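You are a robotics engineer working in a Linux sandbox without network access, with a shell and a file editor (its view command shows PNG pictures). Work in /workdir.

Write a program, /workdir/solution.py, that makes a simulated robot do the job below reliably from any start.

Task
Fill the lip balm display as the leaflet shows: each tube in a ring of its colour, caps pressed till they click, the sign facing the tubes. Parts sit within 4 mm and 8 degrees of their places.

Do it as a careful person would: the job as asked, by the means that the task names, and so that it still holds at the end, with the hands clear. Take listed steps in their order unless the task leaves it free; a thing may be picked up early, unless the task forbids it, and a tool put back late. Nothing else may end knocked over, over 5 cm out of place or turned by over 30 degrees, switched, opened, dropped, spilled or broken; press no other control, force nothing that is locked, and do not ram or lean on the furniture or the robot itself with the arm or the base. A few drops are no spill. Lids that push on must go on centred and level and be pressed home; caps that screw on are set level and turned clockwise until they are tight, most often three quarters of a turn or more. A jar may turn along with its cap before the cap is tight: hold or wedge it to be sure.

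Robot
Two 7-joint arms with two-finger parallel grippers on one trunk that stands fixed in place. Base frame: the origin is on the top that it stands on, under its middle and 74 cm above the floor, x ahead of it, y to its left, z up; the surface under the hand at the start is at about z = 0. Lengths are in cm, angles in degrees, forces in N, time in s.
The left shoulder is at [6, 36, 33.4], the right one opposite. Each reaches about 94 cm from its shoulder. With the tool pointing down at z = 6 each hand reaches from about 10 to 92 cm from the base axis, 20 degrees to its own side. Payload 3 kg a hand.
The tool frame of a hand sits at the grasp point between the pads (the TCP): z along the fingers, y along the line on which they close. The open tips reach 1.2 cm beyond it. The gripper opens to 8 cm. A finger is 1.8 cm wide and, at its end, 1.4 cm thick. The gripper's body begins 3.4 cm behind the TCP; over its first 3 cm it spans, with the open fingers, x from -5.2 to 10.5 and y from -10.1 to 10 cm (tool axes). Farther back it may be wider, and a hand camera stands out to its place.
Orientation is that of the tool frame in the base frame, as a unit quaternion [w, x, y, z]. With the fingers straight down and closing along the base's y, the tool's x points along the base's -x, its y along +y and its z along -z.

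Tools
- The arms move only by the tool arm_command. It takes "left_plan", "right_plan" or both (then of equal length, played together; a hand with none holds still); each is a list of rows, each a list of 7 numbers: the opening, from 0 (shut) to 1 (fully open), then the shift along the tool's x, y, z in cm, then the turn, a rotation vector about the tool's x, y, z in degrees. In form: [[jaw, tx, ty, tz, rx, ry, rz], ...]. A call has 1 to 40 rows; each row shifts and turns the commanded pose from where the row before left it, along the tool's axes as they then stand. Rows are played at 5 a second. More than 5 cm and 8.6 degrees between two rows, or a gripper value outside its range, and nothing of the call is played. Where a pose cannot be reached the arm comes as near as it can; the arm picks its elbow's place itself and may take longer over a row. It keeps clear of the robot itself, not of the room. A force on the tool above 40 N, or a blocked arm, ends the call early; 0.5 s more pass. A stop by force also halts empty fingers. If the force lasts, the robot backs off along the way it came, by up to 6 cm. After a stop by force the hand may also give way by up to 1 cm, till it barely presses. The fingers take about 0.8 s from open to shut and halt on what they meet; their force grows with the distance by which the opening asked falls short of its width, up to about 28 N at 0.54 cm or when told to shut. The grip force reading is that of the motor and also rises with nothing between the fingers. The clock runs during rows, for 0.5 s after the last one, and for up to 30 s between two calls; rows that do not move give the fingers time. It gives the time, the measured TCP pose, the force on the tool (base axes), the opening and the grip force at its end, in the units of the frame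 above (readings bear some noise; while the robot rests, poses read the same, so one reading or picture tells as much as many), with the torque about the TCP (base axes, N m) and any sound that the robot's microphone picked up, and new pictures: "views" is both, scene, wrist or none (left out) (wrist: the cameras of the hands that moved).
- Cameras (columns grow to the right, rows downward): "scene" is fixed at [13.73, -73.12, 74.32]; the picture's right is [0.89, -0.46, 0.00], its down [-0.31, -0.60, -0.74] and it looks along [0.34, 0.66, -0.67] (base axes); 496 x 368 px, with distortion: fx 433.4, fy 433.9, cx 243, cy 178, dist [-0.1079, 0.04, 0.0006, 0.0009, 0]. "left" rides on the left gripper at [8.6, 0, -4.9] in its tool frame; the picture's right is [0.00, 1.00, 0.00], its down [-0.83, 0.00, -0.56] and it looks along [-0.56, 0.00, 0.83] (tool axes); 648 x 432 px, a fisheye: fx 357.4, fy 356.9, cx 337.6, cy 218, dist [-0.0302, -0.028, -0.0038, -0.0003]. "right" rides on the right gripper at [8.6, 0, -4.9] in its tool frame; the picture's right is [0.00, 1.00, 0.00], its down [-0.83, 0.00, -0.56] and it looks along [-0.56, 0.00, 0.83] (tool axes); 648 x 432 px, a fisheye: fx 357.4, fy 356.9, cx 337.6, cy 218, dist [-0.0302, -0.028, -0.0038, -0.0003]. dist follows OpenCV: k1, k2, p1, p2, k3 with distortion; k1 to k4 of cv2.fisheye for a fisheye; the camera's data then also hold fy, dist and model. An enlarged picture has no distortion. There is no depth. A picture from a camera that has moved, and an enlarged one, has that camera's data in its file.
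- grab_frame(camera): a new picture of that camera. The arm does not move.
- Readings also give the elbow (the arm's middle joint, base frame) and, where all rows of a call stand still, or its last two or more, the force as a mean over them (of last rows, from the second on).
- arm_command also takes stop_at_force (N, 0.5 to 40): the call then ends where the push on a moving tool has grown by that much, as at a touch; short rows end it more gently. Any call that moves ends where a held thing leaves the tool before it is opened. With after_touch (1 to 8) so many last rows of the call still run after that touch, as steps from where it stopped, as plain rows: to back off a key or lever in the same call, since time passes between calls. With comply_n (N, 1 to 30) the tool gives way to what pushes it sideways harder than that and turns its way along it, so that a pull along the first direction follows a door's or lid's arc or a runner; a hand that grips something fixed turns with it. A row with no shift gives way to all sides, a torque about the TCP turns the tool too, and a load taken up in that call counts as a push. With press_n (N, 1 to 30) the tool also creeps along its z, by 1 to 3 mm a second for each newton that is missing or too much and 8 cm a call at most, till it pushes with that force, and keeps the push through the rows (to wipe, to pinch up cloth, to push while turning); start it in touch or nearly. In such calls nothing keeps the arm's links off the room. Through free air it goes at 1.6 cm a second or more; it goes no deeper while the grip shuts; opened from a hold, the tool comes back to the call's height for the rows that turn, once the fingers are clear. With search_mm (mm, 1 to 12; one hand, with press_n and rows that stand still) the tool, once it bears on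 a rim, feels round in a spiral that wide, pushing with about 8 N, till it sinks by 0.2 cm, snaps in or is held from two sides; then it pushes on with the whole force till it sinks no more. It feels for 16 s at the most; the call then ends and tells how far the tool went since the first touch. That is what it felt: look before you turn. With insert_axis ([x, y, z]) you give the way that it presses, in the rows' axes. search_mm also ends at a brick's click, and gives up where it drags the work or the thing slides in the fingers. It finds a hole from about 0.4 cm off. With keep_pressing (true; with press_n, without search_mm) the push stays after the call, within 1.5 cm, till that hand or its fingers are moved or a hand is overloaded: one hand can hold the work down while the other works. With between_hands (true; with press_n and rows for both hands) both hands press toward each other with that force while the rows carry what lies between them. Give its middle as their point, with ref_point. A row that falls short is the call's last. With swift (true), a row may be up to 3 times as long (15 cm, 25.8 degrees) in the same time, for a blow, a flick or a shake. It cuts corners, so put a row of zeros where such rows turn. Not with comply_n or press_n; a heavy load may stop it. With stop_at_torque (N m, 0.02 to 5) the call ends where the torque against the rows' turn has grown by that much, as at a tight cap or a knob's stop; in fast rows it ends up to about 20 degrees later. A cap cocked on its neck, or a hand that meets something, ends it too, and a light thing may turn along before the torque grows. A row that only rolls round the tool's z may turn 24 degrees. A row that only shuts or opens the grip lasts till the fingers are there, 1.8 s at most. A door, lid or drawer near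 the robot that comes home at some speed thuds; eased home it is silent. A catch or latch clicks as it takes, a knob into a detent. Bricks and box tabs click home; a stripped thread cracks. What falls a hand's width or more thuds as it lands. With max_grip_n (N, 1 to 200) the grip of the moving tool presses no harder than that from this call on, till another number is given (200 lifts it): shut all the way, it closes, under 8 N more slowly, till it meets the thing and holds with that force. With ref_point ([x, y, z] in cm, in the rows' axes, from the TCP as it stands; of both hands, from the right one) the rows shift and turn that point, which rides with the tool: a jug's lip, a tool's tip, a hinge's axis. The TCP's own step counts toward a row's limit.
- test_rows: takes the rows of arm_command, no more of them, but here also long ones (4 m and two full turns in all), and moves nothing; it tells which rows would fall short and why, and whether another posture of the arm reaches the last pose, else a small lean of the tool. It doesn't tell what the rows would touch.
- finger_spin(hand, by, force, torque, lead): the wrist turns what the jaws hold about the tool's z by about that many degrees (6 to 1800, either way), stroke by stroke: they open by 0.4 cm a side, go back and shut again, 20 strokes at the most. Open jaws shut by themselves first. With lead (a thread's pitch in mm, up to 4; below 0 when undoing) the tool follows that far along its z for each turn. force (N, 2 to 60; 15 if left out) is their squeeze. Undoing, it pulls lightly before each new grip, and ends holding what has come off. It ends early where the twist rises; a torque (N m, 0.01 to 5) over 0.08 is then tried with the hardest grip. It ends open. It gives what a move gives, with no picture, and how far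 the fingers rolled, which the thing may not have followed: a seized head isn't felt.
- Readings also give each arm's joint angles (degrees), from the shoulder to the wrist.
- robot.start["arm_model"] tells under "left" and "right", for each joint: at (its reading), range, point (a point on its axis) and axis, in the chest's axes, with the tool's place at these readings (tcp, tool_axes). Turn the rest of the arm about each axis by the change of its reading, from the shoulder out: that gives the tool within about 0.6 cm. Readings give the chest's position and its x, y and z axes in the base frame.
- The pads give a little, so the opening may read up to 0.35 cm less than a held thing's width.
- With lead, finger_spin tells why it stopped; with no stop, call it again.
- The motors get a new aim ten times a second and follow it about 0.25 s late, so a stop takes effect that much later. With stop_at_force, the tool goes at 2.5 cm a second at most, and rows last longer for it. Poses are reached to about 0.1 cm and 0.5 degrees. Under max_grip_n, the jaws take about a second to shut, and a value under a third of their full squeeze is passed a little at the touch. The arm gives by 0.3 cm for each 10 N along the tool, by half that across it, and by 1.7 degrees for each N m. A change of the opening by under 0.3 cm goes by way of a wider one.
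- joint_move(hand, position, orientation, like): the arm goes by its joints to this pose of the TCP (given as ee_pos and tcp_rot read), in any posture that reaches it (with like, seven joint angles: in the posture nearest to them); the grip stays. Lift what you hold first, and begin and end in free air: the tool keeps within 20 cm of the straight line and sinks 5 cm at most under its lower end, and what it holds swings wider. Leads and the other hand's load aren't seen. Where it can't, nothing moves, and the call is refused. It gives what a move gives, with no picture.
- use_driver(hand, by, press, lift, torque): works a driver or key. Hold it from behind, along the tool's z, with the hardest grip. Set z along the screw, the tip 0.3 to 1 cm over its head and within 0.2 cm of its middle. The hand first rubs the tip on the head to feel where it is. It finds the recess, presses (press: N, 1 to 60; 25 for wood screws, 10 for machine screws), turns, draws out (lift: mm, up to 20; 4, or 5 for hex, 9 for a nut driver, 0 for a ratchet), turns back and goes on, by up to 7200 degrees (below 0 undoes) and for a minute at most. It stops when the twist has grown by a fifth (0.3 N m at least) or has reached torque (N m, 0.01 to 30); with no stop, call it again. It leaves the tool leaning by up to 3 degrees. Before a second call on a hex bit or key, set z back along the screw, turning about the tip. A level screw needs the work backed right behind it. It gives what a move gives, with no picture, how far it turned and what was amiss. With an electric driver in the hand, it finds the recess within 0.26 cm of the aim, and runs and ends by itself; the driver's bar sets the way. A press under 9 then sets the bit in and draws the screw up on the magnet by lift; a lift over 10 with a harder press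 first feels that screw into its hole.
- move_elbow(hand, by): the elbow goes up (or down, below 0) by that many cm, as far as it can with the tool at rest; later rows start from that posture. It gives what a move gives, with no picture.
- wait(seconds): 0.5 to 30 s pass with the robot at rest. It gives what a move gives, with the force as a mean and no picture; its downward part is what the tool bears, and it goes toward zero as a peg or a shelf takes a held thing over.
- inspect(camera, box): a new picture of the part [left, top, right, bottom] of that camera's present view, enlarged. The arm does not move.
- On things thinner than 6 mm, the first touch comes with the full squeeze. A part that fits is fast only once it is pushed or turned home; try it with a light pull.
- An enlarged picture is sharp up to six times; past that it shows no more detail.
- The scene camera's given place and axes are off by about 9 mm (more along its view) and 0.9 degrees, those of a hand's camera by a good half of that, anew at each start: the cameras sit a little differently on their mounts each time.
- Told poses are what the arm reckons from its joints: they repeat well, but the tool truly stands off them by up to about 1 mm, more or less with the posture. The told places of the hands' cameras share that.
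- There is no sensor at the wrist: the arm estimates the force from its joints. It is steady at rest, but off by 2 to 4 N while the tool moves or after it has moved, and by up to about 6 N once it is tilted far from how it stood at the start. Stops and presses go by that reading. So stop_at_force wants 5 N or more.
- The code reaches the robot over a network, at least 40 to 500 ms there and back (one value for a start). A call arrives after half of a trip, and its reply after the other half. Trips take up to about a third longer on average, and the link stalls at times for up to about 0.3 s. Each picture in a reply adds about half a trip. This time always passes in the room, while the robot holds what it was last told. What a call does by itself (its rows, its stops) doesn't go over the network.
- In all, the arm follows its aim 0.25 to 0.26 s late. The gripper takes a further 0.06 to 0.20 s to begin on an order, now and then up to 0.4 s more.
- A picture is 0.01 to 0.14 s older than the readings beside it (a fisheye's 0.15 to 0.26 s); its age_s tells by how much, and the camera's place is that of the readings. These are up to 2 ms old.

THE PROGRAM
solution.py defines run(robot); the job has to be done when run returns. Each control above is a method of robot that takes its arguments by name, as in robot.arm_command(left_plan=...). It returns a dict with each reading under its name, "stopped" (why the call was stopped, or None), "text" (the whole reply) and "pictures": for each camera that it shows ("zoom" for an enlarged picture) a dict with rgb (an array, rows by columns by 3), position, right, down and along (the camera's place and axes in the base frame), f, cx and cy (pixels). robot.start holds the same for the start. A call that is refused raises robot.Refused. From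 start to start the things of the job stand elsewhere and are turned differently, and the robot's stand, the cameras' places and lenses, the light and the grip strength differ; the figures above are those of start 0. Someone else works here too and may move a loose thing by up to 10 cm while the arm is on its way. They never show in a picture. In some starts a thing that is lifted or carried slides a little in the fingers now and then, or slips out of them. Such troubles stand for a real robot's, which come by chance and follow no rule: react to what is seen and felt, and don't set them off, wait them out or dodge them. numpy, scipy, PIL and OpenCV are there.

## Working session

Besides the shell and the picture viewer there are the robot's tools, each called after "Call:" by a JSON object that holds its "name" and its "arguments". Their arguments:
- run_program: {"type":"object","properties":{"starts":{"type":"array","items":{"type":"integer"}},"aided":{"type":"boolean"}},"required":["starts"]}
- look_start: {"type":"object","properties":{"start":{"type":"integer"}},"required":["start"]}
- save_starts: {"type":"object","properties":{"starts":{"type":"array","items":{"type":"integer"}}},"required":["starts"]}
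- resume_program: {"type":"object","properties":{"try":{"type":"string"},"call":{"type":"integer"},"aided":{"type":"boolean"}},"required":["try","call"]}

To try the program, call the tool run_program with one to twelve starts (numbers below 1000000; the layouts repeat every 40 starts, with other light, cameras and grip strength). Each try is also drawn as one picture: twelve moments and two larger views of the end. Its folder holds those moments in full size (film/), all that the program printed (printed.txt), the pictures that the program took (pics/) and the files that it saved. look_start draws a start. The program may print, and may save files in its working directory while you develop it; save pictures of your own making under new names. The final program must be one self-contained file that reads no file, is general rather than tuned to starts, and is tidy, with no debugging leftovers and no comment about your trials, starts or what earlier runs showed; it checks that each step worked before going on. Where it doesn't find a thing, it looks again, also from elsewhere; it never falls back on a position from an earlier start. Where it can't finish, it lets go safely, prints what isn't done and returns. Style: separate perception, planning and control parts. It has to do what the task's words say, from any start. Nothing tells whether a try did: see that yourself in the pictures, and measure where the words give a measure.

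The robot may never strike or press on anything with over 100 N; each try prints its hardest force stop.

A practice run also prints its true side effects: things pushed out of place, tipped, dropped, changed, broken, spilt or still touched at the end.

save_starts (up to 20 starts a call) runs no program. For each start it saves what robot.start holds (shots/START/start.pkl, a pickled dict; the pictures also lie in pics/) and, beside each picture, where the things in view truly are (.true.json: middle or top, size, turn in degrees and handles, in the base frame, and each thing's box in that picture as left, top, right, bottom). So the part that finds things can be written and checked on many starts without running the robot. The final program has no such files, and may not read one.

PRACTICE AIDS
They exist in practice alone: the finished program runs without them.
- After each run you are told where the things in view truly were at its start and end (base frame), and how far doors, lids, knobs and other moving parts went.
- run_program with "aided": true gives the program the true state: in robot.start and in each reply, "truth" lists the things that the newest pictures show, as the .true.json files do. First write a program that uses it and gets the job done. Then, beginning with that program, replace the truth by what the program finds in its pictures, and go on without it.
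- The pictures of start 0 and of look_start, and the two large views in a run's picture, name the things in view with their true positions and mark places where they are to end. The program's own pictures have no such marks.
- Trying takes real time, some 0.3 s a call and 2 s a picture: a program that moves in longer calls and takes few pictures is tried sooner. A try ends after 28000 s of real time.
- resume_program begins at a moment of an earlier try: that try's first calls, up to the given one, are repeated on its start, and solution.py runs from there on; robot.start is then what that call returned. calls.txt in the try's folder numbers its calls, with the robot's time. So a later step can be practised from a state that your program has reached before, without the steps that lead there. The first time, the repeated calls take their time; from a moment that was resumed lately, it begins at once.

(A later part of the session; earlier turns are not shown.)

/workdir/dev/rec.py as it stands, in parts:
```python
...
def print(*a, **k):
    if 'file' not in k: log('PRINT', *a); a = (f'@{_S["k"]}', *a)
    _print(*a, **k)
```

```bash
cd /workdir/dev; cat src/4_control.py | sed -n 380,745p
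```

```text
        yaws = heading(cap.axis) + np.add.outer([0.0, 180.0], [0.0, 20.0, -20.0, 40.0, -40.0]).ravel()
        ways = {} if abs(cap.axis[2]) > 0.9 else dict(yaws=yaws, pitches=(-25.0, -12.0))
        views = (self.mover.views_round(cap.centre, (17.0, 21.0), 3, 3.0, **ways)
                 or self.mover.views_round(cap.centre, (24.0, 29.0), 3, 3.0))
        fits = [locate_part([view], cap, self.scene.solids(but=cap)) for view in views]
        votes = [closed_end(view, seen) for view, (seen, support) in zip(views, fits) if support > 0.3]
        if views and not votes:
            self.lose(cap)
        cap.axis, cap.ends_known = cap.axis * (-1.0 if sum(votes) < 0.0 else 1.0), True

    def sight_part(self, hand, grasp):
        """Measure a part on the way down to it, or first from the side if it is hidden from above."""
        scene, mover, planner, known = self.scene, self.mover, self.mover.planner, grasp.thing
        lookout, blockers = planner.lookout(grasp), scene.solids(but=known)
        if lookout:
            mover.travel(hand, lookout)
            views = [hand.look()]
        else:
            views = mover.views_round(known.centre, (18.0, 24.0), 2, 9.0, hand)
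        part, support = locate_part(views, known, blockers)
        if views and support < 0.35:
            self.lose(known)
        strangers = [new for new in find_parts(views, scene, known.centre, 11.0)
                     if new.score > 0.6 and all(old.shape.distance(new.centre) > 1.0 for old in scene.loose)]
        if strangers and planner.rooms([grasp.pose], grasp.gap, [new.shape for new in strangers])[0] < TIGHT:
            self.look_round(known.centre)
            raise Trouble(f"something has been put beside the {known.name}")
        mover.travel(hand, grasp.following(part).shifted(grasp.entry))
        if planner.shows(hand.pose, known):
            close = hand.look(part.centre, LENGTH[part.kind] / 2 + 1.5)
            part, support = locate_part([close], part, blockers)
            if support < 0.45:
                self.lose(known)
            if known.kind == "cap" and not known.ends_known and closed_end(close, part) < 0.0:
                self.check_ends(known)
                raise Trouble("the cap's top was in doubt")
        return part

    def sight_sign(self, hand, grasp):
        pose, views = self.mover.planner.lookout(grasp), []
        for spot in (pose.shifted(-6.0 * grasp.thing.axes[:, 1]), pose):
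            self.mover.travel(hand, spot)
            views.append(hand.look())
        sign, support = measure_sign(views, grasp.thing, [])
        if support < 0.45:
            raise Surprise("the sign is no longer where it was")
        hand.go(grasp.following(sign).shifted(grasp.entry), step=1.5)
        return sign

    @staticmethod
    def check_load(hand, view=None):
        load, support = measure_load(view or hand.look(hand.held.centre, 4.2), hand.load)
        if support > 0.45:
            hand.load = load

    def sight_block(self, hand):
        """Measure the load and the block from over the seat."""
        scene, view = self.scene, hand.look()
        if hand.load.kind != "sign":
            self.check_load(hand)
        block, support = measure_block([view], scene.block, [hand.held.shape] + scene.fitted(), rough=True)
        if support < 0.5:
            self.find_block_again(self.mover.views_round(scene.block.origin + UP, (32.0, 37.0), 3, hand=hand))
            raise Trouble("the display is no longer where it was")
        scene.block = block

    def sight_seat(self, hand, ring):
        """Measure the load and its seat in one close picture. Gives the seat."""
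        scene, kind = self.scene, hand.load.kind
        seat = scene.seat(kind, ring)
        mouth = seat.foot + ENTRY[kind] * UP
        view = hand.look() if kind == "sign" else hand.look((mouth + hand.held.centre) / 2, 4.2)
        self.check_load(hand, view)
        blockers = [hand.held.shape] + scene.fitted(ring)
        if kind == "cap":
            tube, support = measure_part([view], scene.seat("tube", ring), blockers + scene.block.shapes(), TUBE_DOUBT)
            centre = tube.centre + (seat.centre[2] - tube.centre[2]) * tube.axis
            return replace(seat, centre=centre) if support > 0.45 else seat
        block, support = measure_block([view], scene.block, blockers, fine=True)
        if support > 0.45:
            scene.block = block
        return scene.seat(kind, ring)

    def confirm(self, hand, seat, ring):
        """Make sure that what the hand has let go of is in its seat. Gives how it sits: its height or its lean."""
        scene, sign = self.scene, seat.kind == "sign"
        measure, blockers = lean_in_slot if sign else height_in_seat, scene.block.shapes() + scene.fitted(ring)
        result = measure([hand.look() if sign else hand.look(seat.centre, 4.5)], seat, blockers)
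        if result is None:
            result = measure(self.mover.views_round(seat.centre + UP, (24.0, 29.0), 2, 8.0), seat, blockers)
        if result is None:
            raise Surprise(f"the {seat.name} is not in its place")
        return result


class Job:
    """Does the steps of the leaflet in order, and checks each of them."""
    STEPS = [(kind, ring) for row in ROWS for kind in ("tube", "cap") for ring in row] + [("sign", None)]
    ATTEMPTS = 14

    def __init__(self, robot):
        self.hands = [Hand(robot, name) for name in HANDS]
        arms = [hand.arm for hand in self.hands]
        self.scene = Scene(robot_shapes(arms))
        self.planner = Planner(arms, self.scene)
        self.mover = Mover(self.hands, self.planner)
        self.watcher = Watcher(self.mover, self.scene)
        self.surprised = False
        self.sign_home = None
        self.attempts = dict.fromkeys(self.STEPS, 0)
        self.tried = {step: [] for step in self.STEPS}

    # --- Handling ---

    def pick(self, hand, grasp):
        scene, sign = self.scene, grasp.thing.kind == "sign"
        hand.opening = grasp.gap
        thing = self.watcher.sight_sign(hand, grasp) if sign else self.watcher.sight_part(hand, grasp)
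        pose = grasp.following(thing)
        hand.go(pose.shifted(grasp.entry - 0.3 * unit(grasp.entry)))
        if hand.lower(pose, 8.0, 0.4):
            raise Surprise(f"the hand met something beside the {thing.name}")
        hand.set_opening(0.0)
        load = squared(thing, hand.pose)
        if not -0.3 < hand.gap - width_across(load) < 0.25 or hand.gap < 0.2:
            hand.set_opening(grasp.gap)
            raise Surprise(f"the fingers missed the {thing.name}")
        hand.load = load
        if sign:
            scene.sign, self.sign_home = None, hand.pose
        else:
            scene.loose.remove(grasp.thing)
        hand.go(hand.pose.shifted(grasp.entry * [1, 1, 0] + 3.5 * UP), step=1.0)

    def put_down(self, hand):
        """Set a tube or cap on a free spot, or the sign back where it stood."""
        sign = hand.load.kind == "sign"
        if not sign:
            self.watcher.check_load(hand)
        goal = self.sign_home if sign else self.planner.set_down(hand.arm, hand.load, hand.held)
        if goal is None:
            raise Trouble(f"there is no place for the {hand.load.name}")
        self.mover.travel(hand, goal.shifted((5.0 if sign else 3.0) * UP))
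        hand.lower(goal.shifted(-0.1 * UP), 6.0, 0.3)
        thing = hand.held
        hand.let_go()
        hand.go(hand.pose.shifted(HOVER * UP), step=1.5)
        if sign:
            self.scene.sign = thing
        else:
            self.watcher.look_round(thing.centre)

    def seating(self, hand, load, ring):
        """The best pose in reach that has the load in its seat, or None."""
        poses = (pose for _, pose in self.planner.seatings(hand.arm, load, self.scene.seat(load.kind, ring), ring, 5))
        return next((pose for pose in poses if self.mover.can_visit(hand, [pose.shifted(HOVER * UP), pose])), None)

    def square_sign(self, hand, yaw):
        """Rest the sign's edge on the block beside the slot: that levels it, and tells how low it hangs."""
        block = self.scene.block
        rest = Sign(block.place(SLOT - [0.0, 1.3, 0.0]) + SIGN_HALF[2] * UP, about_z(block.yaw))
        pose = holding_pose(hand.load, rest.centre, yaw)
        hand.go(pose.at_height(max(hand.at[2], pose.at[2] + 2.5)))
        if not hand.lower(pose.shifted(-2.0 * UP), 9.0, 0.4):
            raise Surprise("the sign did not meet the display")
        hand.load = in_hand(rest, hand.at, hand.axes)
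        hand.nudge(1.0, 0.5)

    def insert(self, hand, ring, yaw, short):
        """Aim and lower the load to so far short of its seat, at most thrice. Gives the seat, or None."""
        kind = hand.load.kind
        seat = self.scene.seat(kind, ring)
        for offset in (0.0, 0.2, -0.2):
            if kind == "sign":
                yaw = seat.yaw + 180.0 * (hand.load.axes[0, 0] > 0)
                self.square_sign(hand, yaw)
            hand.go(holding_pose(hand.load, seat.centre + (ENTRY[kind] + 1.4) * UP, yaw), step=1.2)
            seat = self.watcher.sight_seat(hand, ring)
            goal = holding_pose(hand.load, seat.centre + offset * direction(yaw), yaw)
            for rise in (0.8, 0.35):
                hand.go(goal.shifted((ENTRY[kind] + rise) * UP), step=0.7)
            depth = {"tube": short if short > 0.5 else -0.2, "cap": 0.25, "sign": -0.3}[kind]
            hand.lower(goal.shifted(depth * UP), 9.0)
            if hand.at[2] - goal.at[2] < max(depth, 0.0) + (0.55 if depth < 0.5 else 0.35):
                return seat
            hand.nudge(ENTRY[kind], 0.5)
        return None

    def fit(self, hand, ring):
        """Put the load in its seat and let go. Tells whether that could be done."""
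        scene, kind = self.scene, hand.load.kind
        for _ in range(3):
            pose = self.seating(hand, hand.load, ring)
            if pose is None:
                return False
            self.mover.travel(hand, pose.shifted(HOVER * UP))
            planned, aim = hand.load, scene.seat(kind, ring).centre
            self.watcher.sight_block(hand)
            if norms(hand.load.foot - planned.foot) < 0.5 and angle_between(hand.load.axis, planned.axis) < 6.0:
                break
        hand.clicked = False
        seat = self.insert(hand, ring, pose.yaw, (pose.at + pose.axes @ planned.centre - aim)[2])
        if seat is None:
            if kind == "sign":
                raise Trouble("the sign does not go into its slot")
            return False
        if kind == "cap":
            hand.press()
        elif kind == "sign":
            hand.go(hand.pose.shifted(-SIGN_REST * seat.axes[:, 1]))
        hand.let_go()
        scene.note_fitted(kind, ring, hand.clicked)
        if kind == "sign":
            self.leave_sign(hand, seat)
        else:
            hand.go(hand.pose.shifted(5.0 * UP), step=1.5)
            self.watcher.confirm(hand, seat, ring)
        return True

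    def leave_sign(self, hand, seat):
        """Draw back from the sign. If it has toppled across its slot, rest it on a wall of the slot anew."""
        hold, above = hand.pose, hand.pose.shifted(5.0 * UP)
        for shift in (2.0 * SIGN_REST, -0.3 * SIGN_REST, None):
            hand.set_opening(3.6)
            hand.go(above, step=1.0)
            if self.watcher.confirm(hand, seat, None) < 2.7 or shift is None:
                return
            self.mover.take_turn(hand)
            self.mover.travel(hand, above)
            if hand.lower(hold.shifted(shift * seat.axes[:, 1]), 8.0, 0.4):
                raise Trouble("the fingers met the sign")
            hand.set_opening(0.0)
            hand.let_go()

    def press_cap(self, ring):
        """Press a cap that sits loosely on its tube with the shut fingertips."""
        under_tips = Part("cap", "white", (FINGER_REACH + LENGTH["cap"] / 2) * UP, -UP)
        for hand in self.mover.by_readiness():
            self.mover.take_turn(hand)
            pose = self.seating(hand, under_tips, ring)
            if pose:
                hand.opening, hand.clicked = 0.0, False
                self.mover.travel(hand, pose.shifted(3.0 * UP))
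                hand.lower(pose.shifted(-0.3 * UP), 7.0)
                hand.press()
                hand.nudge(4.0, 1.0)
                if not hand.clicked:
                    raise Surprise("the cap did not click")
                return self.scene.unpressed.discard(ring)
        raise Trouble("the cap cannot be pressed")

    # --- The order of the job ---

    def choose(self, seat, ring, tried):
        """The best transfer not yet tried that the robot finds in reach, and its hand."""
        def refused(transfer):
            grasp = transfer.grasp
            return any(grasp.arm is old.arm and norms(grasp.pose.at - old.pose.at) < 1.0
                       and np.abs(grasp.pose.axes - old.pose.axes).max() < 0.1 for old in tried)

        for _ in range(8):
            things = self.scene.like(seat)
            strays = [part for part in self.scene.strays() if part in things]
            transfers = (self.planner.transfers(strays, seat, ring, refused)
                         or self.planner.transfers(things, seat, ring, refused))
            if not transfers:
                break
            for transfer in transfers[:4]:
                grasp = transfer.grasp
                if seat.kind == "cap" and abs(grasp.thing.axis[2]) < 0.9 and not grasp.thing.ends_known:
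                    self.watcher.check_ends(grasp.thing)
                    break
                tried.append(grasp)
                hand = next(hand for hand in self.hands if hand.arm is grasp.arm)
                self.mover.take_turn(hand)
                if hand.gap > grasp.gap + 1.0:
                    hand.set_opening(grasp.gap)
                visit = [self.planner.lookout(grasp) or grasp.above, grasp.above, grasp.pose, grasp.above]
                if self.mover.can_visit(hand, visit, [transfer.goal.shifted(4.0 * UP), transfer.goal]):
                    return hand, transfer
        tried.clear()
        raise Surprise(f"no {seat.name} is in sight and in reach")

    def attempt(self, kind, ring):
        """One go at a step."""
        seat = self.scene.seat(kind, ring)
        hand = next((hand for hand in self.hands if hand.load), None)
        if hand is None:
            if kind == "cap" and ring in self.scene.unpressed:
                return self.press_cap(ring)
            hand, transfer = self.choose(seat, ring, self.tried[kind, ring])
            self.pick(hand, transfer.grasp)
            if not transfer.seats:
                return self.put_down(hand)
        if hand.load.name != seat.name or not self.fit(hand, ring):
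            self.put_down(hand)

    def trying(self, action, *arguments):
        """Do something, and tell whether it worked. After a trouble the hand draws back."""
        try:
            action(*arguments)
            return True
        except (Trouble, self.hands[0].robot.Refused) as trouble:
            print(trouble)
            self.surprised |= isinstance(trouble, Surprise)
            for hand in self.hands:
                if not hand.parked:
                    self.mover.back_off(hand, isinstance(trouble, Stuck))
            return False

    def next_step(self):
        """The first step that is still to do and has not been given up, or None."""
        return next(((kind, ring) for kind, ring in self.STEPS
                     if not self.scene.is_done(kind, ring) and self.attempts[kind, ring] < self.ATTEMPTS
                     and (kind != "cap" or ring in self.scene.tubes)), None)

    def work(self):
        """Do step after step. After a surprise, look the table over as soon as the hands are empty."""
        while True:
            if self.surprised and not any(hand.load for hand in self.hands):
                self.trying(self.watcher.look_everywhere)
                self.surprised = False
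            step = self.next_step()
            if step is None:
                return
            self.attempts[step] += 1
            self.trying(self.attempt, *step)

    def empty(self, hand):
        """Put the load away; failing that, let go of it where it first touches."""
        if not any(self.trying(self.put_down, hand) or not hand.load for _ in range(2)):
            hand.lower(hand.pose.at_height(1.0), 6.0, 0.5)
            hand.let_go()
            hand.nudge(HOVER, 1.0)

    def finish(self):
        """Look the display over, and end with both hands empty and high above the table."""
        _, right = self.hands
        for hand in self.hands:
            if hand.load:
                self.empty(hand)
        self.watcher.take_stock()
        self.mover.take_turn(right)
        self.mover.fly(right, Pose(np.array([45.0, -15.0, 36.0]), 0.0))

    def do(self):
        """Do the job. Gives the steps that are not done."""
        if any(self.trying(self.watcher.get_to_know) for _ in range(3)):
            for _ in range(3):
                self.work()
                if self.trying(self.finish) and self.next_step() is None:
                    break
                self.surprised = True
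        return [step for step in self.STEPS if not self.scene.is_done(*step)]


def run(robot):
    undone = Job(robot).do()
    for kind, ring in undone:
        print("Not done: " + ("the sign" if kind == "sign" else f"the {kind} for ring {ring + 1}"))
    if not undone:
        print("The display is filled.")
```

```bash
cd /workdir/dev; python - <<'E'
L=[l.split() for l in open('/workdir/runs/031_start310/calls.txt')]
print(L[100:103]); t0=0; out=''
for l in L:
    t=float(l[1]); c={'arm_command':'','inspect':'I','grab_frame':'G','test_rows':'T'}.get(l[3],l[3])
    if c=='T' : out+='\n'+l[0]+':'
    out+=f' {c}{t-t0:.1f}' if not c else ' '+c
    if len(l)>4: out+=str(l[4:])
    t0=t
print(out)
E
cat ../runs/031_start310/printed.txt; cat rec.py; cat lg
```

```text
[['101', '225.1', 's', 'arm_command'], ['102', '226.8', 's', 'arm_command'], ['103', '228.9', 's', 'arm_command']]
 3.9 1.7 3.7 G 3.9 G 2.4 G 3.3 G 2.5 G 3.9 G 5.2 5.1 G 3.9 G 2.5 G 3.3 G 2.5 G 3.8 G
28: T 5.0 I 2.6 joint_move
33: T 5.8 I
36: T 3.4 I
39: T 5.9 I 3.6 5.6
44: T 4.9 I
47: T 6.0 I
50: T 8.0 I
53: T 5.5 I 12.9 5.7 1.8
59: T 5.1 G 3.4 I 1.8 2.9 1.7 2.1
68: T 1.6 3.5 G I 2.9 I 2.1 1.4 3.5 1.5 2.1 I
81: T 1.5 2.7 1.9 G 3.1 I 1.8 2.9 1.7 2.0
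92: T 1.6 2.6 G I 2.9 I 2.0 1.6 3.4 1.7 2.1 I 2.2 2.7 5.5 1.8
109: T 7.0 G 2.7 I 1.8 2.9 1.7 2.2
118: T 1.6 3.1 G I 2.8 I 2.2 1.4 3.3 2.0 2.1 I
131: T 1.6 3.5 1.7 G 3.3 I 1.8 2.9 1.7 2.1
142: T 1.6 2.9 G I 2.9 I 2.1 1.5 3.2 1.7 2.1 I 3.1 5.0
157: T 7.1 3.1 G 2.4 I 1.9 2.3 1.5 2.1
167: T 1.6 3.1 G I 2.7 I 1.9 1.6 2.6 2.1 1.5 1.4 2.2 I
182: T 3.4 2.0 G 3.3 1.6 I 1.7 2.4 1.5 2.0
193: T 1.6 3.2 G I 2.8 I 1.9 1.5 2.8 2.1 1.5 1.7 2.1 I
208: T 2.1 1.9 G 2.6 1.7 I 1.8 2.3 1.6 2.2
219: T 1.5 2.3 G I 2.8 I 2.0 1.5 2.7 2.1 1.5 1.6 2.1 I
234: T 2.7 1.7 G 2.7 I 2.0 2.2 1.7 2.1
244: T 1.5 3.3 G I 2.9 I 2.1 1.5 2.7 2.1 1.5 1.7 2.1 I
259: T 3.3 G 2.8 I 1.8 2.9 1.7 2.1
268: T 1.7 5.3 1.9 G I 3.0 I 2.1 1.5 3.4 1.5 2.2 I 2.3 3.2 6.4
285: T 9.0 1.1 2.7 G 3.1 I 1.7 2.8 1.7 2.1
296: T 1.8 3.9 1.9 G I 2.9 I 2.0 1.5 3.2 1.4 2.2 I 3.3 7.3
312: T 4.1 G 2.7 I 1.7 3.0 1.7 2.1
321: T 2.0 4.6 2.1 G I 2.9 I 2.0 1.5 3.3 1.7 2.1 I 2.0 2.9 6.7 1.5 joint_move
340: T 6.9 2.4 G 3.1 1.8 I 1.7 2.3 1.6 2.1
351: T 2.1 4.9 2.0 G I 2.8 I 1.9 1.5 2.7 2.7 1.6 2.1 I
366: T 1.6 4.5 2.3 G 2.9 1.4 I 1.8 2.0 1.7 2.1
378: T 1.8 5.3 G I 2.8 I 1.9 1.5 2.7 2.1 1.5 1.7 2.0 I 4.2 joint_move
395: T 3.9 1.5 G 2.7 I 1.8 2.3 1.7 2.0 I 2.4 4.5 2.9 3.4 1.5 2.5
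412: T 5.1 G
415: T 6.0 G
418: T 4.0 G 3.1 5.9
423: T 6.0 G 2.5 2.0 I 1.8 2.3 1.5 2.1
433: T 1.6 2.3 G I 2.7 I 1.9 1.4 2.7 2.2 1.4 1.5 2.1 I 3.0 5.3
450: T 5.0 G 2.3 G 2.2 1.5 3.1 1.7 2.1
460: T 1.6 3.1 G 1.7 4.5 1.6 1.7 G 1.8 1.5 3.6 1.5 1.5 1.7 2.5 G
477: T 1.5 4.5 I
481: T 6.0 I
484: T 3.9 I 4.4 6.2 4.7
The display is filled.


# ---- development harness ----
import pickle as _pk, time as _tm, traceback as _tb
np.set_printoptions(precision=2, suppress=True, linewidth=200)
_log = open('log.txt', 'w')
def log(*a):
    print(*a, file=_log, flush=True)
_S = {'truth': None, 'job': None, 'n': 0, 'k': 0, 't': 0}
class Recorder:
    def __init__(s, robot):
        s.r = robot; s.start = robot.start; s.Refused = robot.Refused; s.last = robot.start
        _pk.dump(robot.start, open('start.pkl', 'wb'))
    def __getattr__(s, name):
        def call(**kw):
            assert _S['k'] < _S.get('limit', 900), 'dev limit'
            rep = getattr(s.r, name)(**kw); _S['k'] += 1; k = _S['k']
            if 'left_ee_pos' in rep: s.last = rep; _S['t'] = rep['t']
            if rep.get('pictures'):
                job = _S['job']; _S['truth'] = rep.get('truth')
                state = job and dict(scene=replace(job.scene, clutter=None), cams={h.name: h.camera for h in job.hands}, loads={h.name: h.load for h in job.hands})
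                _pk.dump(dict(s.last, pictures=rep['pictures'], truth=rep.get('truth'), kw=kw, state=_plain(state)), open(f'p{_S["n"]:03d}.pkl', 'wb'))
                log(f'  #{k} p{_S["n"]:03d}', kw.get('box', '')); _S['n'] += 1
            elif name == 'test_rows':
                if 'every row' not in rep['text']: log(f'  #{k} test', rep['text'][:400])
            else:
                h = 'left' if 'left_plan' in kw or kw.get('hand') == 'left' else 'right'
                rows = kw.get(h + '_plan', [])
                extra = [l for l in rep['text'].split('\n') if not l.startswith(('left_', 'right_', 't:', 'chest', 'left joints', 'right joints'))]
                log(f'  #{k} t{rep["t"]:.0f}', name[:3], h[0], len(rows), {k: v for k, v in kw.items() if 'plan' not in k and k != 'views'} or '',
                    rep[h + '_ee_pos'], 'F', rep[h + '_ft_force'], 'g', rep[h + '_finger_gap'], 'q', [round(q) for q in rep[h + '_joint angles']], *extra)
            return rep
        return call
def _plain(o):
    import dataclasses
    if dataclasses.is_dataclass(o): return ('@', type(o).__name__, {f.name: _plain(getattr(o, f.name)) for f in dataclasses.fields(o)})
    if isinstance(o, dict): return {k: _plain(v) for k, v in o.items()}
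    if isinstance(o, list): return [_plain(v) for v in o]
    return o
def _true(kind, centre):
    key = {'sign': 'sign', 'block': 'block'}.get(kind, 'balm')
    c = [t for t in _S['truth'] or [] if key in t['name'] and (key != 'balm' or 'sign' not in t['name'] and ('cap' in t['name']) == (kind == 'cap'))]
    if not c: return ''
    t = min(c, key=lambda t: norms(centre - t['centre']))
    return f"err {centre - t['centre']} yaw {t.get('yaw')} tilt {t.get('tilt')}"
def _tell(name, say):
    f = globals()[name]
    def g(*a, **k):
        r = f(*a, **k); log('    ' + name, *say(r, *a)); return r
    globals()[name] = g
_tell('measure_part', lambda r, v, p, *a: (p.name, r[0].centre, 'd', r[0].centre - p.centre, f'sup {r[1]:.2f}', _true(p.kind, r[0].centre)))
_tell('measure_sign', lambda r, v, p, *a: (r[0].centre, round(r[0].yaw, 1), f'sup {r[1]:.2f}', _true('sign', r[0].centre)))
_tell('measure_block', lambda r, v, b, *a: (r[0].origin, round(r[0].yaw, 2), 'd', r[0].origin - b.origin, f'sup {r[1]:.2f}', _true('block', r[0].origin + 2.3 * UP)))
_tell('measure_load', lambda r, v, l, *a: (r[0].centre, round(heading(-r[0].axis[[2, 0]]), 1), 'd', r[0].centre - l.centre, round(angle_between(r[0].axis, l.axis), 1), f'sup {r[1]:.2f}', _true(l.kind, r[0].moved(v.tool_axes, v.tool_at).centre), 'own', round(angle_between(v.tool_axes @ r[0].axis, UP), 1)))
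_tell('calibrate', lambda r, c, *a: (c.mount, r[0].origin, round(r[0].yaw, 2), f'sup {r[1]:.2f}'))
_tell('find_parts', lambda r, *a: [f'{p.colour[0]}{"" if p.upright else "L"}({p.centre[0]:.1f},{p.centre[1]:.1f}){p.score:.2f}' for p in r])
_tell('height_in_seat', lambda r, v, s, *a: (s.name, r if r is None else round(float(r), 2)))
_tell('lean_in_slot', lambda r, *a: (r if r is None else round(float(r), 1),))
_tell('closed_end', lambda r, *a: (round(float(r), 2),))
def _trace(cls, name, say=lambda *a, **k: ()):
    f = getattr(cls, name)
    def g(s, *a, **k):
        log(f'{name} @{_S["k"]}', *say(*a, **k))
        return f(s, *a, **k)
    setattr(cls, name, g)
_trace(Job, 'attempt', lambda kind, ring, *a: (kind, ring))
_trace(Job, 'pick', lambda h, g: (h.name, g.thing.name, g.thing.centre, 'pose', g.pose.at, round(g.pose.yaw), g.pose.pitch, 'gap', round(g.gap, 1), 'cost', round(g.cost, 1)))
for _n in ('fit', 'put_down', 'press_cap', 'finish', 'square_sign', 'leave_sign'): _trace(Job, _n)
for _n in ('look_closer', 'look_everywhere', 'get_to_know', 'take_stock', 'check_ends', 'confirm'): _trace(Watcher, _n)
_print = print
def print(*a, **k):
    if 'file' not in k: log('PRINT', *a); a = (f'@{_S["k"]}', *a)
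    _print(*a, **k)
#!/bin/bash
# lg run a b [width] [all]
f=/workdir/runs/$1/log.txt
if [ -z "$5" ]; then grep -v '^  #[0-9]* t[0-9]' $f; else cat $f; fi | awk -v a=$2 -v b=$3 '/^[a-z_]+ @[0-9]+|^  #[0-9]+/{match($0,/[@#][0-9]+/); k=substr($0,RSTART+1,RLENGTH-1)+0} k>=a && k<=b' | cut -c1-${4:-200}
```

Call:
{"name": "run_program", "arguments": {"starts": [319,320,321,322,323,324,325,326,327,328]}}

```text
start 319: the program ran to its end; ended at 800 s after 477 calls; force stops 0; side effects: none; picture: runs/032_start319/film.png
truly, at the start (base frame, cm): display block middle [40.3, -11.5, 2.3], turned 178.0 degrees; orange lip balm middle [44.1, -41.9, 3.5], turned 114.0 degrees; purple lip balm middle [49.8, -33.7, 3.0], turned -98.0 degrees; purple lip balm middle [22.1, -26.2, 3.0], turned -160.0 degrees; orange lip balm middle [24.2, -31.2, 3.0], turned -9.0 degrees; green lip balm middle [17.1, -25.0, 3.0], turned 97.0 degrees; orange lip balm middle [23.6, -13.2, 3.0], turned -19.0 degrees; green lip balm middle [37.0, -47.2, 3.0], turned -59.0 degrees; lip balm sign middle [43.5, 23.5, 6.5], turned -90.0 degrees; lip balm cap middle [28.7, 36.1, 1.1], turned 93.0 degrees; lip balm cap middle [40.4, 10.4, 1.1], turned -53.0 degrees; lip balm cap middle [26.8, 11.1, 1.1], turned -133.0 degrees; lip balm cap middle [22.4, 17.2, 1.1], turned 150.0 degrees; lip balm cap middle [36.4, 15.7, 1.6], turned -178.0 degrees; lip balm cap middle [40.0, 30.6, 1.6], turned -22.0 degrees; lip balm cap middle [22.6, 25.7, 1.1], turned -67.0 degrees
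truly, at the end (base frame, cm): display block middle [40.3, -11.5, 2.3], turned 178.0 degrees; orange lip balm middle [33.3, -12.3, 6.0], turned -157.0 degrees; purple lip balm middle [42.5, -12.5, 6.0], turned -80.0 degrees; purple lip balm middle [38.0, -12.4, 6.0], turned -81.0 degrees; orange lip balm middle [40.4, -7.2, 4.2], turned 49.0 degrees; green lip balm middle [35.9, -7.2, 4.2], turned 167.0 degrees; orange lip balm middle [47.2, -12.6, 6.0], turned -20.0 degrees; green lip balm middle [45.1, -7.4, 4.2], turned 9.0 degrees; lip balm sign middle [40.2, -17.1, 9.0], turned 179.0 degrees; lip balm cap middle [40.4, -7.2, 6.9], turned 92.0 degrees; lip balm cap middle [47.2, -12.6, 8.7], turned -74.0 degrees; lip balm cap middle [42.5, -12.5, 8.7], turned -175.0 degrees; lip balm cap middle [38.0, -12.4, 8.7], turned 38.0 degrees; lip balm cap middle [33.3, -12.3, 8.7], turned 61.0 degrees; lip balm cap middle [35.9, -7.2, 6.9], turned -3.0 degrees; lip balm cap middle [45.1, -7.4, 6.9], turned -148.0 degrees
The display is filled.

start 320: the program ran to its end; ended at 732 s after 458 calls; force stops 0; side effects: none; picture: runs/032_start320/film.png
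truly, at the start (base frame, cm): display block middle [35.5, -5.5, 2.3], turned -90.0 degrees; orange lip balm middle [18.3, -14.3, 3.0], turned 28.0 degrees; purple lip balm middle [21.9, -28.6, 3.0], turned 140.0 degrees; purple lip balm middle [46.8, -28.0, 3.5], turned 97.0 degrees; orange lip balm middle [25.1, -11.5, 3.0], turned 28.0 degrees; green lip balm middle [46.6, -12.0, 3.0], turned 35.0 degrees; orange lip balm middle [38.1, -19.9, 3.0], turned 167.0 degrees; green lip balm middle [27.9, -29.1, 3.5], turned 38.0 degrees; lip balm sign middle [42.3, 27.3, 6.5], turned -86.0 degrees; lip balm cap middle [31.1, 8.5, 1.1], turned 102.0 degrees; lip balm cap middle [45.5, 3.3, 1.1], turned -175.0 degrees; lip balm cap middle [49.6, -4.5, 1.1], turned 62.0 degrees; lip balm cap middle [45.1, 25.5, 1.6], turned -62.0 degrees; lip balm cap middle [18.8, 6.2, 1.1], turned -30.0 degrees; lip balm cap middle [30.4, 12.9, 1.1], turned -114.0 degrees; lip balm cap middle [44.9, 7.7, 1.1], turned -106.0 degrees
truly, at the end (base frame, cm): display block middle [35.5, -5.5, 2.3], turned -90.0 degrees; orange lip balm middle [31.3, -5.4, 4.2], turned -22.0 degrees; purple lip balm middle [36.5, -7.9, 6.0], turned -171.0 degrees; purple lip balm middle [36.5, -3.2, 6.0], turned 28.0 degrees; orange lip balm middle [36.5, -12.3, 6.0], turned 79.0 degrees; green lip balm middle [31.3, -0.9, 4.2], turned -175.0 degrees; orange lip balm middle [36.5, 1.5, 6.0], turned 179.0 degrees; green lip balm middle [31.3, -10.1, 4.2], turned -22.0 degrees; lip balm sign middle [41.0, -5.4, 9.0], turned -90.0 degrees; lip balm cap middle [36.5, -3.2, 8.7], turned 103.0 degrees; lip balm cap middle [36.5, -7.9, 8.7], turned -95.0 degrees; lip balm cap middle [31.3, -0.9, 6.9],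 turned -84.0 degrees; lip balm cap middle [31.3, -10.1, 6.9], turned -62.0 degrees; lip balm cap middle [31.3, -5.4, 6.9], turned -109.0 degrees; lip balm cap middle [36.5, -12.3, 8.7], turned -134.0 degrees; lip balm cap middle [36.5, 1.5, 8.7], turned -76.0 degrees
The display is filled.

start 321: the program ran to its end; ended at 801 s after 466 calls; force stops 0; side effects: none; picture: runs/032_start321/film.png
truly, at the start (base frame, cm): display block middle [26.1, -8.8, 2.3], turned -18.0 degrees; orange lip balm middle [49.6, -37.3, 3.0], turned -61.0 degrees; purple lip balm middle [41.0, -3.9, 3.0], turned 24.0 degrees; purple lip balm middle [32.9, -36.0, 3.5], turned -47.0 degrees; orange lip balm middle [50.2, -27.9, 3.0], turned 83.0 degrees; green lip balm middle [36.6, -24.2, 3.0], turned -114.0 degrees; orange lip balm middle [27.6, -21.7, 3.0], turned -15.0 degrees; green lip balm middle [24.2, -41.3, 3.5], turned -49.0 degrees; lip balm sign middle [43.5, 18.5, 6.5], turned -90.0 degrees; lip balm cap middle [41.1, 30.5, 1.1], turned -75.0 degrees; lip balm cap middle [51.9, 6.2, 1.1], turned 84.0 degrees; lip balm cap middle [37.1, 24.4, 1.6], turned -41.0 degrees; lip balm cap middle [45.7, 1.8, 1.1], turned 25.0 degrees; lip balm cap middle [30.6, 22.7, 1.6], turned -64.0 degrees; lip balm cap middle [41.7, 6.5, 1.1], turned 97.0 degrees; lip balm cap middle [39.1, 10.7, 1.6], turned -108.0 degrees
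truly, at the end (base frame, cm): display block middle [26.1, -8.8, 2.3], turned -18.0 degrees; orange lip balm middle [32.9, -10.0, 6.0], turned 24.0 degrees; purple lip balm middle [24.2, -7.2, 6.0], turned -24.0 degrees; purple lip balm middle [28.5, -8.5, 6.0], turned -94.0 degrees; orange lip balm middle [19.8, -5.8, 6.0], turned 176.0 degrees; green lip balm middle [20.4, -11.5, 4.2], turned -112.0 degrees; orange lip balm middle [24.8, -12.9, 4.2], turned -13.0 degrees; green lip balm middle [29.2, -14.3, 4.2], turned -177.0 degrees; lip balm sign middle [27.7, -3.6, 9.0], turned -18.0 degrees; lip balm cap middle [20.4, -11.5, 6.9], turned -103.0 degrees; lip balm cap middle [19.8, -5.8, 8.7], turned -54.0 degrees; lip balm cap middle [32.9, -10.0, 8.7], turned -108.0 degrees; lip balm cap middle [24.2, -7.2, 8.7], turned -23.0 degrees; lip balm cap middle [24.8, -12.9, 6.9], turned 39.0 degrees; lip balm cap middle [28.5, -8.5, 8.7], turned 29.0 degrees; lip balm cap middle [29.2, -14.3, 6.9], turned -66.0 degrees
The display is filled.

start 322: the program ran to its end; ended at 1016 s after 555 calls; force stops 0; side effects: none; picture: runs/032_start322/film.png
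truly, at the start (base frame, cm): display block middle [30.0, -10.4, 2.3], turned 91.0 degrees; orange lip balm middle [50.9, -40.8, 3.0], turned -117.0 degrees; purple lip balm middle [49.3, -15.2, 3.0], turned 59.0 degrees; purple lip balm middle [41.3, -17.7, 3.0], turned -138.0 degrees; orange lip balm middle [46.1, -43.5, 3.5], turned 74.0 degrees; green lip balm middle [31.1, -44.5, 3.5], turned -145.0 degrees; orange lip balm middle [33.4, -51.0, 3.0], turned 98.0 degrees; green lip balm middle [51.1, -33.0, 3.0], turned 122.0 degrees; lip balm sign middle [43.5, 18.5, 6.5], turned -90.0 degrees; lip balm cap middle [50.8, 6.0, 1.1], turned 1.0 degrees; lip balm cap middle [46.2, -5.7, 1.1], turned -36.0 degrees; lip balm cap middle [34.1, 5.9, 0.8], turned 95.0 degrees; lip balm cap middle [18.2, 23.5, 1.1], turned -5.0 degrees; lip balm cap middle [43.8, 30.8, 1.1], turned -109.0 degrees; lip balm cap middle [21.8, 5.7, 1.1], turned 20.0 degrees; lip balm cap middle [29.7, 13.2, 1.6], turned -16.0 degrees
truly, at the end (base frame, cm): display block middle [30.0, -10.4, 2.3], turned 91.0 degrees; orange lip balm middle [29.1, -17.3, 6.0], turned -65.0 degrees; purple lip balm middle [29.0, -12.7, 6.0], turned -10.0 degrees; purple lip balm middle [28.9, -8.2, 6.0], turned -127.0 degrees; orange lip balm middle [28.9, -3.5, 6.0], turned 145.0 degrees; green lip balm middle [34.1, -5.7, 4.2], turned -124.0 degrees; orange lip balm middle [34.2, -10.3, 4.2], turned 119.0 degrees; green lip balm middle [34.3, -14.9, 4.2], turned 103.0 degrees; lip balm sign middle [24.5, -10.6, 9.0], turned 91.0 degrees; lip balm cap middle [29.1, -17.3, 8.7], turned -27.0 degrees; lip balm cap middle [29.0, -12.7, 8.7], turned -54.0 degrees; lip balm cap middle [34.1, -5.7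, 6.9], turned 54.0 degrees; lip balm cap middle [34.2, -10.3, 6.9], turned 76.0 degrees; lip balm cap middle [34.3, -14.9, 6.9], turned -168.0 degrees; lip balm cap middle [28.9, -8.2, 8.7], turned 2.0 degrees; lip balm cap middle [28.9, -3.5, 8.7], turned -5.0 degrees
The display is filled.

start 323: the program ran to its end; ended at 874 s after 502 calls; force stops 0; side effects: none; picture: runs/032_start323/film.png
truly, at the start (base frame, cm): display block middle [30.2, -7.5, 2.3], turned 79.0 degrees; orange lip balm middle [43.2, -10.4, 3.0], turned 140.0 degrees; purple lip balm middle [39.3, -32.1, 3.5], turned 153.0 degrees; purple lip balm middle [47.6, -15.6, 3.0], turned 133.0 degrees; orange lip balm middle [20.1, -24.2, 3.0], turned 126.0 degrees; green lip balm middle [43.5, -51.8, 3.0], turned 78.0 degrees; orange lip balm middle [39.6, -26.2, 3.0], turned 61.0 degrees; green lip balm middle [51.5, -34.5, 3.0], turned 98.0 degrees; lip balm sign middle [43.5, 18.5, 6.5], turned -90.0 degrees; lip balm cap middle [32.5, 30.3, 1.1], turned 174.0 degrees; lip balm cap middle [21.1, 9.5, 1.1], turned 147.0 degrees; lip balm cap middle [54.5, -1.5, 1.1], turned -102.0 degrees; lip balm cap middle [29.1, 30.3, 1.1], turned 177.0 degrees; lip balm cap middle [50.5, 12.3, 1.1], turned 59.0 degrees; lip balm cap middle [37.9, 12.8, 1.6], turned -94.0 degrees; lip balm cap middle [25.6, 29.7, 1.1], turned -169.0 degrees
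truly, at the end (base frame, cm): display block middle [30.2, -7.5, 2.3], turned 79.0 degrees; orange lip balm middle [27.9, -14.1, 6.0], turned 131.0 degrees; purple lip balm middle [29.7, -5.1, 6.0], turned 161.0 degrees; purple lip balm middle [28.8, -9.6, 6.0], turned 141.0 degrees; orange lip balm middle [34.4, -8.4, 4.2], turned 56.0 degrees; green lip balm middle [35.2, -3.9, 4.2], turned 47.0 degrees; orange lip balm middle [30.6, -0.5, 6.0], turned 69.0 degrees; green lip balm middle [33.4, -12.8, 4.2], turned 67.0 degrees; lip balm sign middle [24.5, -6.5, 9.0], turned 79.0 degrees; lip balm cap middle [34.4, -8.4, 6.9], turned 95.0 degrees; lip balm cap middle [29.7, -5.1, 8.7], turned 126.0 degrees; lip balm cap middle [27.9, -14.1, 8.7], turned -130.0 degrees; lip balm cap middle [35.2, -3.9, 6.9], turned -64.0 degrees; lip balm cap middle [28.8, -9.6, 8.7], turned 117.0 degrees; lip balm cap middle [30.6, -0.5, 8.7], turned 26.0 degrees; lip balm cap middle [33.4, -12.8, 6.9], turned -170.0 degrees
The display is filled.

start 324: the program ran to its end; ended at 995 s after 591 calls; force stops 0; side effects: none; picture: runs/032_start324/film.png
truly, at the start (base frame, cm): display block middle [41.8, 16.8, 2.3], turned 177.0 degrees; orange lip balm middle [20.3, -1.1, 3.0], turned -13.0 degrees; purple lip balm middle [19.2, 5.2, 3.0], turned 22.0 degrees; purple lip balm middle [28.1, -4.3, 3.0], turned -14.0 degrees; orange lip balm middle [28.7, 3.1, 3.0], turned 4.0 degrees; green lip balm middle [50.0, 1.0, 3.0], turned 69.0 degrees; orange lip balm middle [38.0, -3.2, 3.0], turned -52.0 degrees; green lip balm middle [38.5, -23.9, 3.5], turned -127.0 degrees; lip balm sign middle [43.5, 38.5, 6.5], turned -90.0 degrees; lip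 balm cap middle [27.2, 18.4, 1.1], turned 130.0 degrees; lip balm cap middle [24.5, 42.1, 1.1], turned -110.0 degrees; lip balm cap middle [18.6, 32.6, 0.8], turned 145.0 degrees; lip balm cap middle [52.0, 31.6, 1.1], turned -85.0 degrees; lip balm cap middle [44.6, 26.8, 1.1], turned -107.0 degrees; lip balm cap middle [38.7, 37.6, 1.6], turned 104.0 degrees; lip balm cap middle [32.6, 3.2, 1.1], turned 169.0 degrees
truly, at the end (base frame, cm): display block middle [41.8, 16.8, 2.3], turned 177.0 degrees; orange lip balm middle [42.0, 21.0, 4.2], turned -56.0 degrees; purple lip balm middle [39.5, 15.9, 6.0], turned 0.0 degrees; purple lip balm middle [44.0, 15.7, 6.0], turned 55.0 degrees; orange lip balm middle [34.9, 16.1, 6.0], turned -9.0 degrees; green lip balm middle [46.6, 20.8, 4.2], turned 127.0 degrees; orange lip balm middle [48.6, 15.4, 6.0], turned -25.0 degrees; green lip balm middle [37.4, 21.3, 4.2], turned -110.0 degrees; lip balm sign middle [41.4, 11.4, 9.0], turned 177.0 degrees; lip balm cap middle [39.5, 15.9, 8.7], turned -103.0 degrees; lip balm cap middle [42.0, 21.0, 6.9], turned 113.0 degrees; lip balm cap middle [37.4, 21.3, 6.9], turned 150.0 degrees; lip balm cap middle [48.6, 15.4, 8.7], turned -168.0 degrees; lip balm cap middle [46.6, 20.8, 6.9], turned -79.0 degrees; lip balm cap middle [34.9, 16.1, 8.7], turned -129.0 degrees; lip balm cap middle [44.0, 15.7, 8.7], turned -168.0 degrees
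The display is filled.

start 325: the program ran to its end; ended at 821 s after 537 calls; force stops 0; side effects: none; picture: runs/032_start325/film.png
truly, at the start (base frame, cm): display block middle [41.9, 0.3, 2.3], turned -65.0 degrees; orange lip balm middle [41.1, -27.1, 3.5], turned -111.0 degrees; purple lip balm middle [31.9, -41.7, 3.0], turned 122.0 degrees; purple lip balm middle [28.3, -10.7, 3.0], turned 180.0 degrees; orange lip balm middle [38.2, -37.0, 3.5], turned 107.0 degrees; green lip balm middle [44.3, -16.9, 3.0], turned 77.0 degrees; orange lip balm middle [22.2, -25.2, 3.0], turned -150.0 degrees; green lip balm middle [51.1, -19.3, 3.0], turned 48.0 degrees; lip balm sign middle [43.9, 30.7, 6.5], turned -95.0 degrees; lip balm cap middle [41.8, 37.1, 1.6], turned -71.0 degrees; lip balm cap middle [32.1, 15.2, 1.1], turned 171.0 degrees; lip balm cap middle [22.2, 27.5, 1.1], turned -64.0 degrees; lip balm cap middle [50.0, 23.0, 0.8], turned -86.0 degrees; lip balm cap middle [24.8, 12.6, 1.1], turned -14.0 degrees; lip balm cap middle [52.7, 18.1, 1.1], turned -46.0 degrees; lip balm cap middle [18.7, 21.6, 1.1], turned 91.0 degrees
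truly, at the end (base frame, cm): display block middle [41.9, 0.3, 2.3], turned -65.0 degrees; orange lip balm middle [39.9, 7.0, 6.0], turned -86.0 degrees; purple lip balm middle [43.8, -1.4, 6.0], turned 117.0 degrees; purple lip balm middle [41.8, 2.8, 6.0], turned -155.0 degrees; orange lip balm middle [45.7, -5.6, 6.0], turned 151.0 degrees; green lip balm middle [36.1, 2.8, 4.2], turned 41.0 degrees; orange lip balm middle [38.1, -1.4, 4.2], turned 165.0 degrees; green lip balm middle [39.9, -5.7, 4.2], turned -87.0 degrees; lip balm sign middle [46.8, 2.4, 9.0], turned -65.0 degrees; lip balm cap middle [38.1, -1.4, 6.9], turned -7.0 degrees; lip balm cap middle [41.8, 2.8, 8.7], turned 155.0 degrees; lip balm cap middle [36.1, 2.8, 6.9], turned -177.0 degrees; lip balm cap middle [39.9, -5.7, 6.9], turned 60.0 degrees; lip balm cap middle [43.8, -1.4, 8.7], turned -39.0 degrees; lip balm cap middle [39.9, 7.0, 8.7], turned -41.0 degrees; lip balm cap middle [45.7, -5.6, 8.7], turned 45.0 degrees
the white cap is no longer as it was seen
the white cap is no longer as it was seen
The display is filled.

start 326: the program ran to its end; ended at 769 s after 462 calls; force stops 0; side effects: none; picture: runs/032_start326/film.png
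truly, at the start (base frame, cm): display block middle [37.3, -5.8, 2.3], turned 90.0 degrees; orange lip balm middle [42.3, -19.8, 3.0], turned 73.0 degrees; purple lip balm middle [47.8, -21.5, 3.0], turned 92.0 degrees; purple lip balm middle [25.0, -13.6, 3.0], turned -146.0 degrees; orange lip balm middle [34.9, -34.0, 3.5], turned 3.0 degrees; green lip balm middle [36.1, -39.5, 3.5], turned -60.0 degrees; orange lip balm middle [51.3, -0.2, 3.0], turned -38.0 degrees; green lip balm middle [48.4, -4.3, 3.0], turned -53.0 degrees; lip balm sign middle [43.5, 23.5, 6.5], turned -90.0 degrees; lip balm cap middle [30.6, 20.0, 1.6], turned -167.0 degrees; lip balm cap middle [25.0, -2.5, 1.1], turned -146.0 degrees; lip balm cap middle [28.6, 8.7, 1.1], turned 170.0 degrees; lip balm cap middle [18.8, -10.6, 1.1], turned 70.0 degrees; lip balm cap middle [21.4, 29.5, 1.1], turned 134.0 degrees; lip balm cap middle [19.4, 2.1, 1.1], turned 156.0 degrees; lip balm cap middle [26.7, 22.8, 1.6], turned -95.0 degrees
truly, at the end (base frame, cm): display block middle [37.3, -5.8, 2.3], turned 90.0 degrees; orange lip balm middle [36.3, 1.1, 6.0], turned 83.0 degrees; purple lip balm middle [36.3, -8.2, 6.0], turned 133.0 degrees; purple lip balm middle [36.3, -3.5, 6.0], turned -136.0 degrees; orange lip balm middle [41.5, -5.8, 4.2], turned -27.0 degrees; green lip balm middle [41.5, -1.1, 4.2], turned -51.0 degrees; orange lip balm middle [36.4, -12.7, 6.0], turned -58.0 degrees; green lip balm middle [41.5, -10.4, 4.2], turned -2.0 degrees; lip balm sign middle [31.9, -6.0, 9.0], turned 90.0 degrees; lip balm cap middle [41.5, -10.4, 6.9], turned 153.0 degrees; lip balm cap middle [36.4, -12.7, 8.7], turned 125.0 degrees; lip balm cap middle [36.3, -8.2, 8.7],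 turned 151.0 degrees; lip balm cap middle [36.3, -3.5, 8.7], turned 90.0 degrees; lip balm cap middle [41.5, -1.1, 6.9], turned -125.0 degrees; lip balm cap middle [36.3, 1.1, 8.7], turned 116.0 degrees; lip balm cap middle [41.5, -5.8, 6.9], turned -105.0 degrees
The display is filled.

start 327: the program ran to its end; ended at 954 s after 494 calls; force stops 0; side effects: none; picture: runs/032_start327/film.png
truly, at the start (base frame, cm): display block middle [34.8, -16.8, 2.3], turned 175.0 degrees; orange lip balm middle [38.1, -51.5, 3.0], turned 11.0 degrees; purple lip balm middle [48.4, -24.2, 3.0], turned 80.0 degrees; purple lip balm middle [49.8, -47.6, 3.0], turned -66.0 degrees; orange lip balm middle [21.2, -34.7, 3.0], turned -38.0 degrees; green lip balm middle [32.5, -47.3, 3.5], turned 73.0 degrees; orange lip balm middle [38.2, -0.3, 3.0], turned 25.0 degrees; green lip balm middle [21.7, -39.1, 3.0], turned -5.0 degrees; lip balm sign middle [43.5, 18.5, 6.5], turned -90.0 degrees; lip balm cap middle [47.1, 0.5, 1.1], turned -150.0 degrees; lip balm cap middle [27.1, 19.5, 1.6], turned -113.0 degrees; lip balm cap middle [23.2, 13.9, 1.1], turned 156.0 degrees; lip balm cap middle [33.2, 11.4, 1.6], turned 46.0 degrees; lip balm cap middle [22.0, 29.6, 1.1], turned -106.0 degrees; lip balm cap middle [37.6, 4.3, 1.1], turned 162.0 degrees; lip balm cap middle [31.5, 30.8, 1.1], turned -103.0 degrees
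truly, at the end (base frame, cm): display block middle [34.8, -16.8, 2.3], turned 175.0 degrees; orange lip balm middle [27.9, -17.2, 6.0], turned 16.0 degrees; purple lip balm middle [37.1, -18.0, 6.0], turned -55.0 degrees; purple lip balm middle [32.4, -17.6, 6.0], turned -62.0 degrees; orange lip balm middle [35.2, -12.6, 4.2], turned 28.0 degrees; green lip balm middle [39.7, -13.0, 4.2], turned 169.0 degrees; orange lip balm middle [41.6, -18.4, 6.0], turned 11.0 degrees; green lip balm middle [30.5, -12.3, 4.2], turned 70.0 degrees; lip balm sign middle [34.3, -22.2, 9.0], turned 175.0 degrees; lip balm cap middle [37.1, -18.0, 8.7], turned 165.0 degrees; lip balm cap middle [35.2, -12.6, 6.9], turned -177.0 degrees; lip balm cap middle [32.4, -17.6, 8.7], turned -171.0 degrees; lip balm cap middle [27.9, -17.2, 8.7], turned 21.0 degrees; lip balm cap middle [30.5, -12.3, 6.9], turned -30.0 degrees; lip balm cap middle [41.6, -18.4, 8.7], turned 148.0 degrees; lip balm cap middle [39.7, -13.0, 6.9], turned -116.0 degrees
the white cap is no longer as it was seen
The display is filled.

start 328: the program ran to its end; ended at 876 s after 492 calls; force stops 0; side effects: none; picture: runs/032_start328/film.png
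truly, at the start (base frame, cm): display block middle [29.3, -16.7, 2.3], turned 4.0 degrees; orange lip balm middle [29.9, -46.0, 3.5], turned -173.0 degrees; purple lip balm middle [50.3, -8.2, 3.0], turned -7.0 degrees; purple lip balm middle [43.9, -26.1, 3.0], turned -16.0 degrees; orange lip balm middle [52.0, -34.9, 3.0], turned 76.0 degrees; green lip balm middle [21.0, -35.7, 3.0], turned -38.0 degrees; orange lip balm middle [20.3, -6.5, 3.0], turned -104.0 degrees; green lip balm middle [41.0, -48.5, 3.5], turned 20.0 degrees; lip balm sign middle [43.5, 18.5, 6.5], turned -90.0 degrees; lip balm cap middle [23.6, 19.0, 1.1], turned -145.0 degrees; lip balm cap middle [13.7, 10.3, 1.1], turned 69.0 degrees; lip balm cap middle [32.8, 31.4, 1.1], turned 113.0 degrees; lip balm cap middle [27.0, 5.8, 1.1], turned 57.0 degrees; lip balm cap middle [14.5, 22.0, 1.1], turned -28.0 degrees; lip balm cap middle [30.6, -3.2, 1.1], turned 166.0 degrees; lip balm cap middle [39.5, 11.6, 1.6], turned -12.0 degrees
truly, at the end (base frame, cm): display block middle [29.3, -16.7, 2.3], turned 4.0 degrees; orange lip balm middle [29.6, -20.8, 4.2], turned 120.0 degrees; purple lip balm middle [26.9, -15.9, 6.0], turned -83.0 degrees; purple lip balm middle [31.4, -15.5, 6.0], turned -53.0 degrees; orange lip balm middle [36.0, -15.1, 6.0], turned 110.0 degrees; green lip balm middle [34.2, -20.6, 4.2], turned -122.0 degrees; orange lip balm middle [22.3, -16.2, 6.0], turned -100.0 degrees; green lip balm middle [25.0, -21.1, 4.2], turned -122.0 degrees; lip balm sign middle [28.9, -11.2, 9.0], turned 4.0 degrees; lip balm cap middle [31.4, -15.5, 8.7], turned 89.0 degrees; lip balm cap middle [25.0, -21.1, 6.9], turned 173.0 degrees; lip balm cap middle [36.0, -15.1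, 8.7], turned 68.0 degrees; lip balm cap middle [26.9, -15.9, 8.7], turned 31.0 degrees; lip balm cap middle [34.2, -20.6, 6.9], turned -14.0 degrees; lip balm cap middle [22.3, -16.2, 8.7], turned 150.0 degrees; lip balm cap middle [29.6, -20.8, 6.9], turned 52.0 degrees
The display is filled.
```

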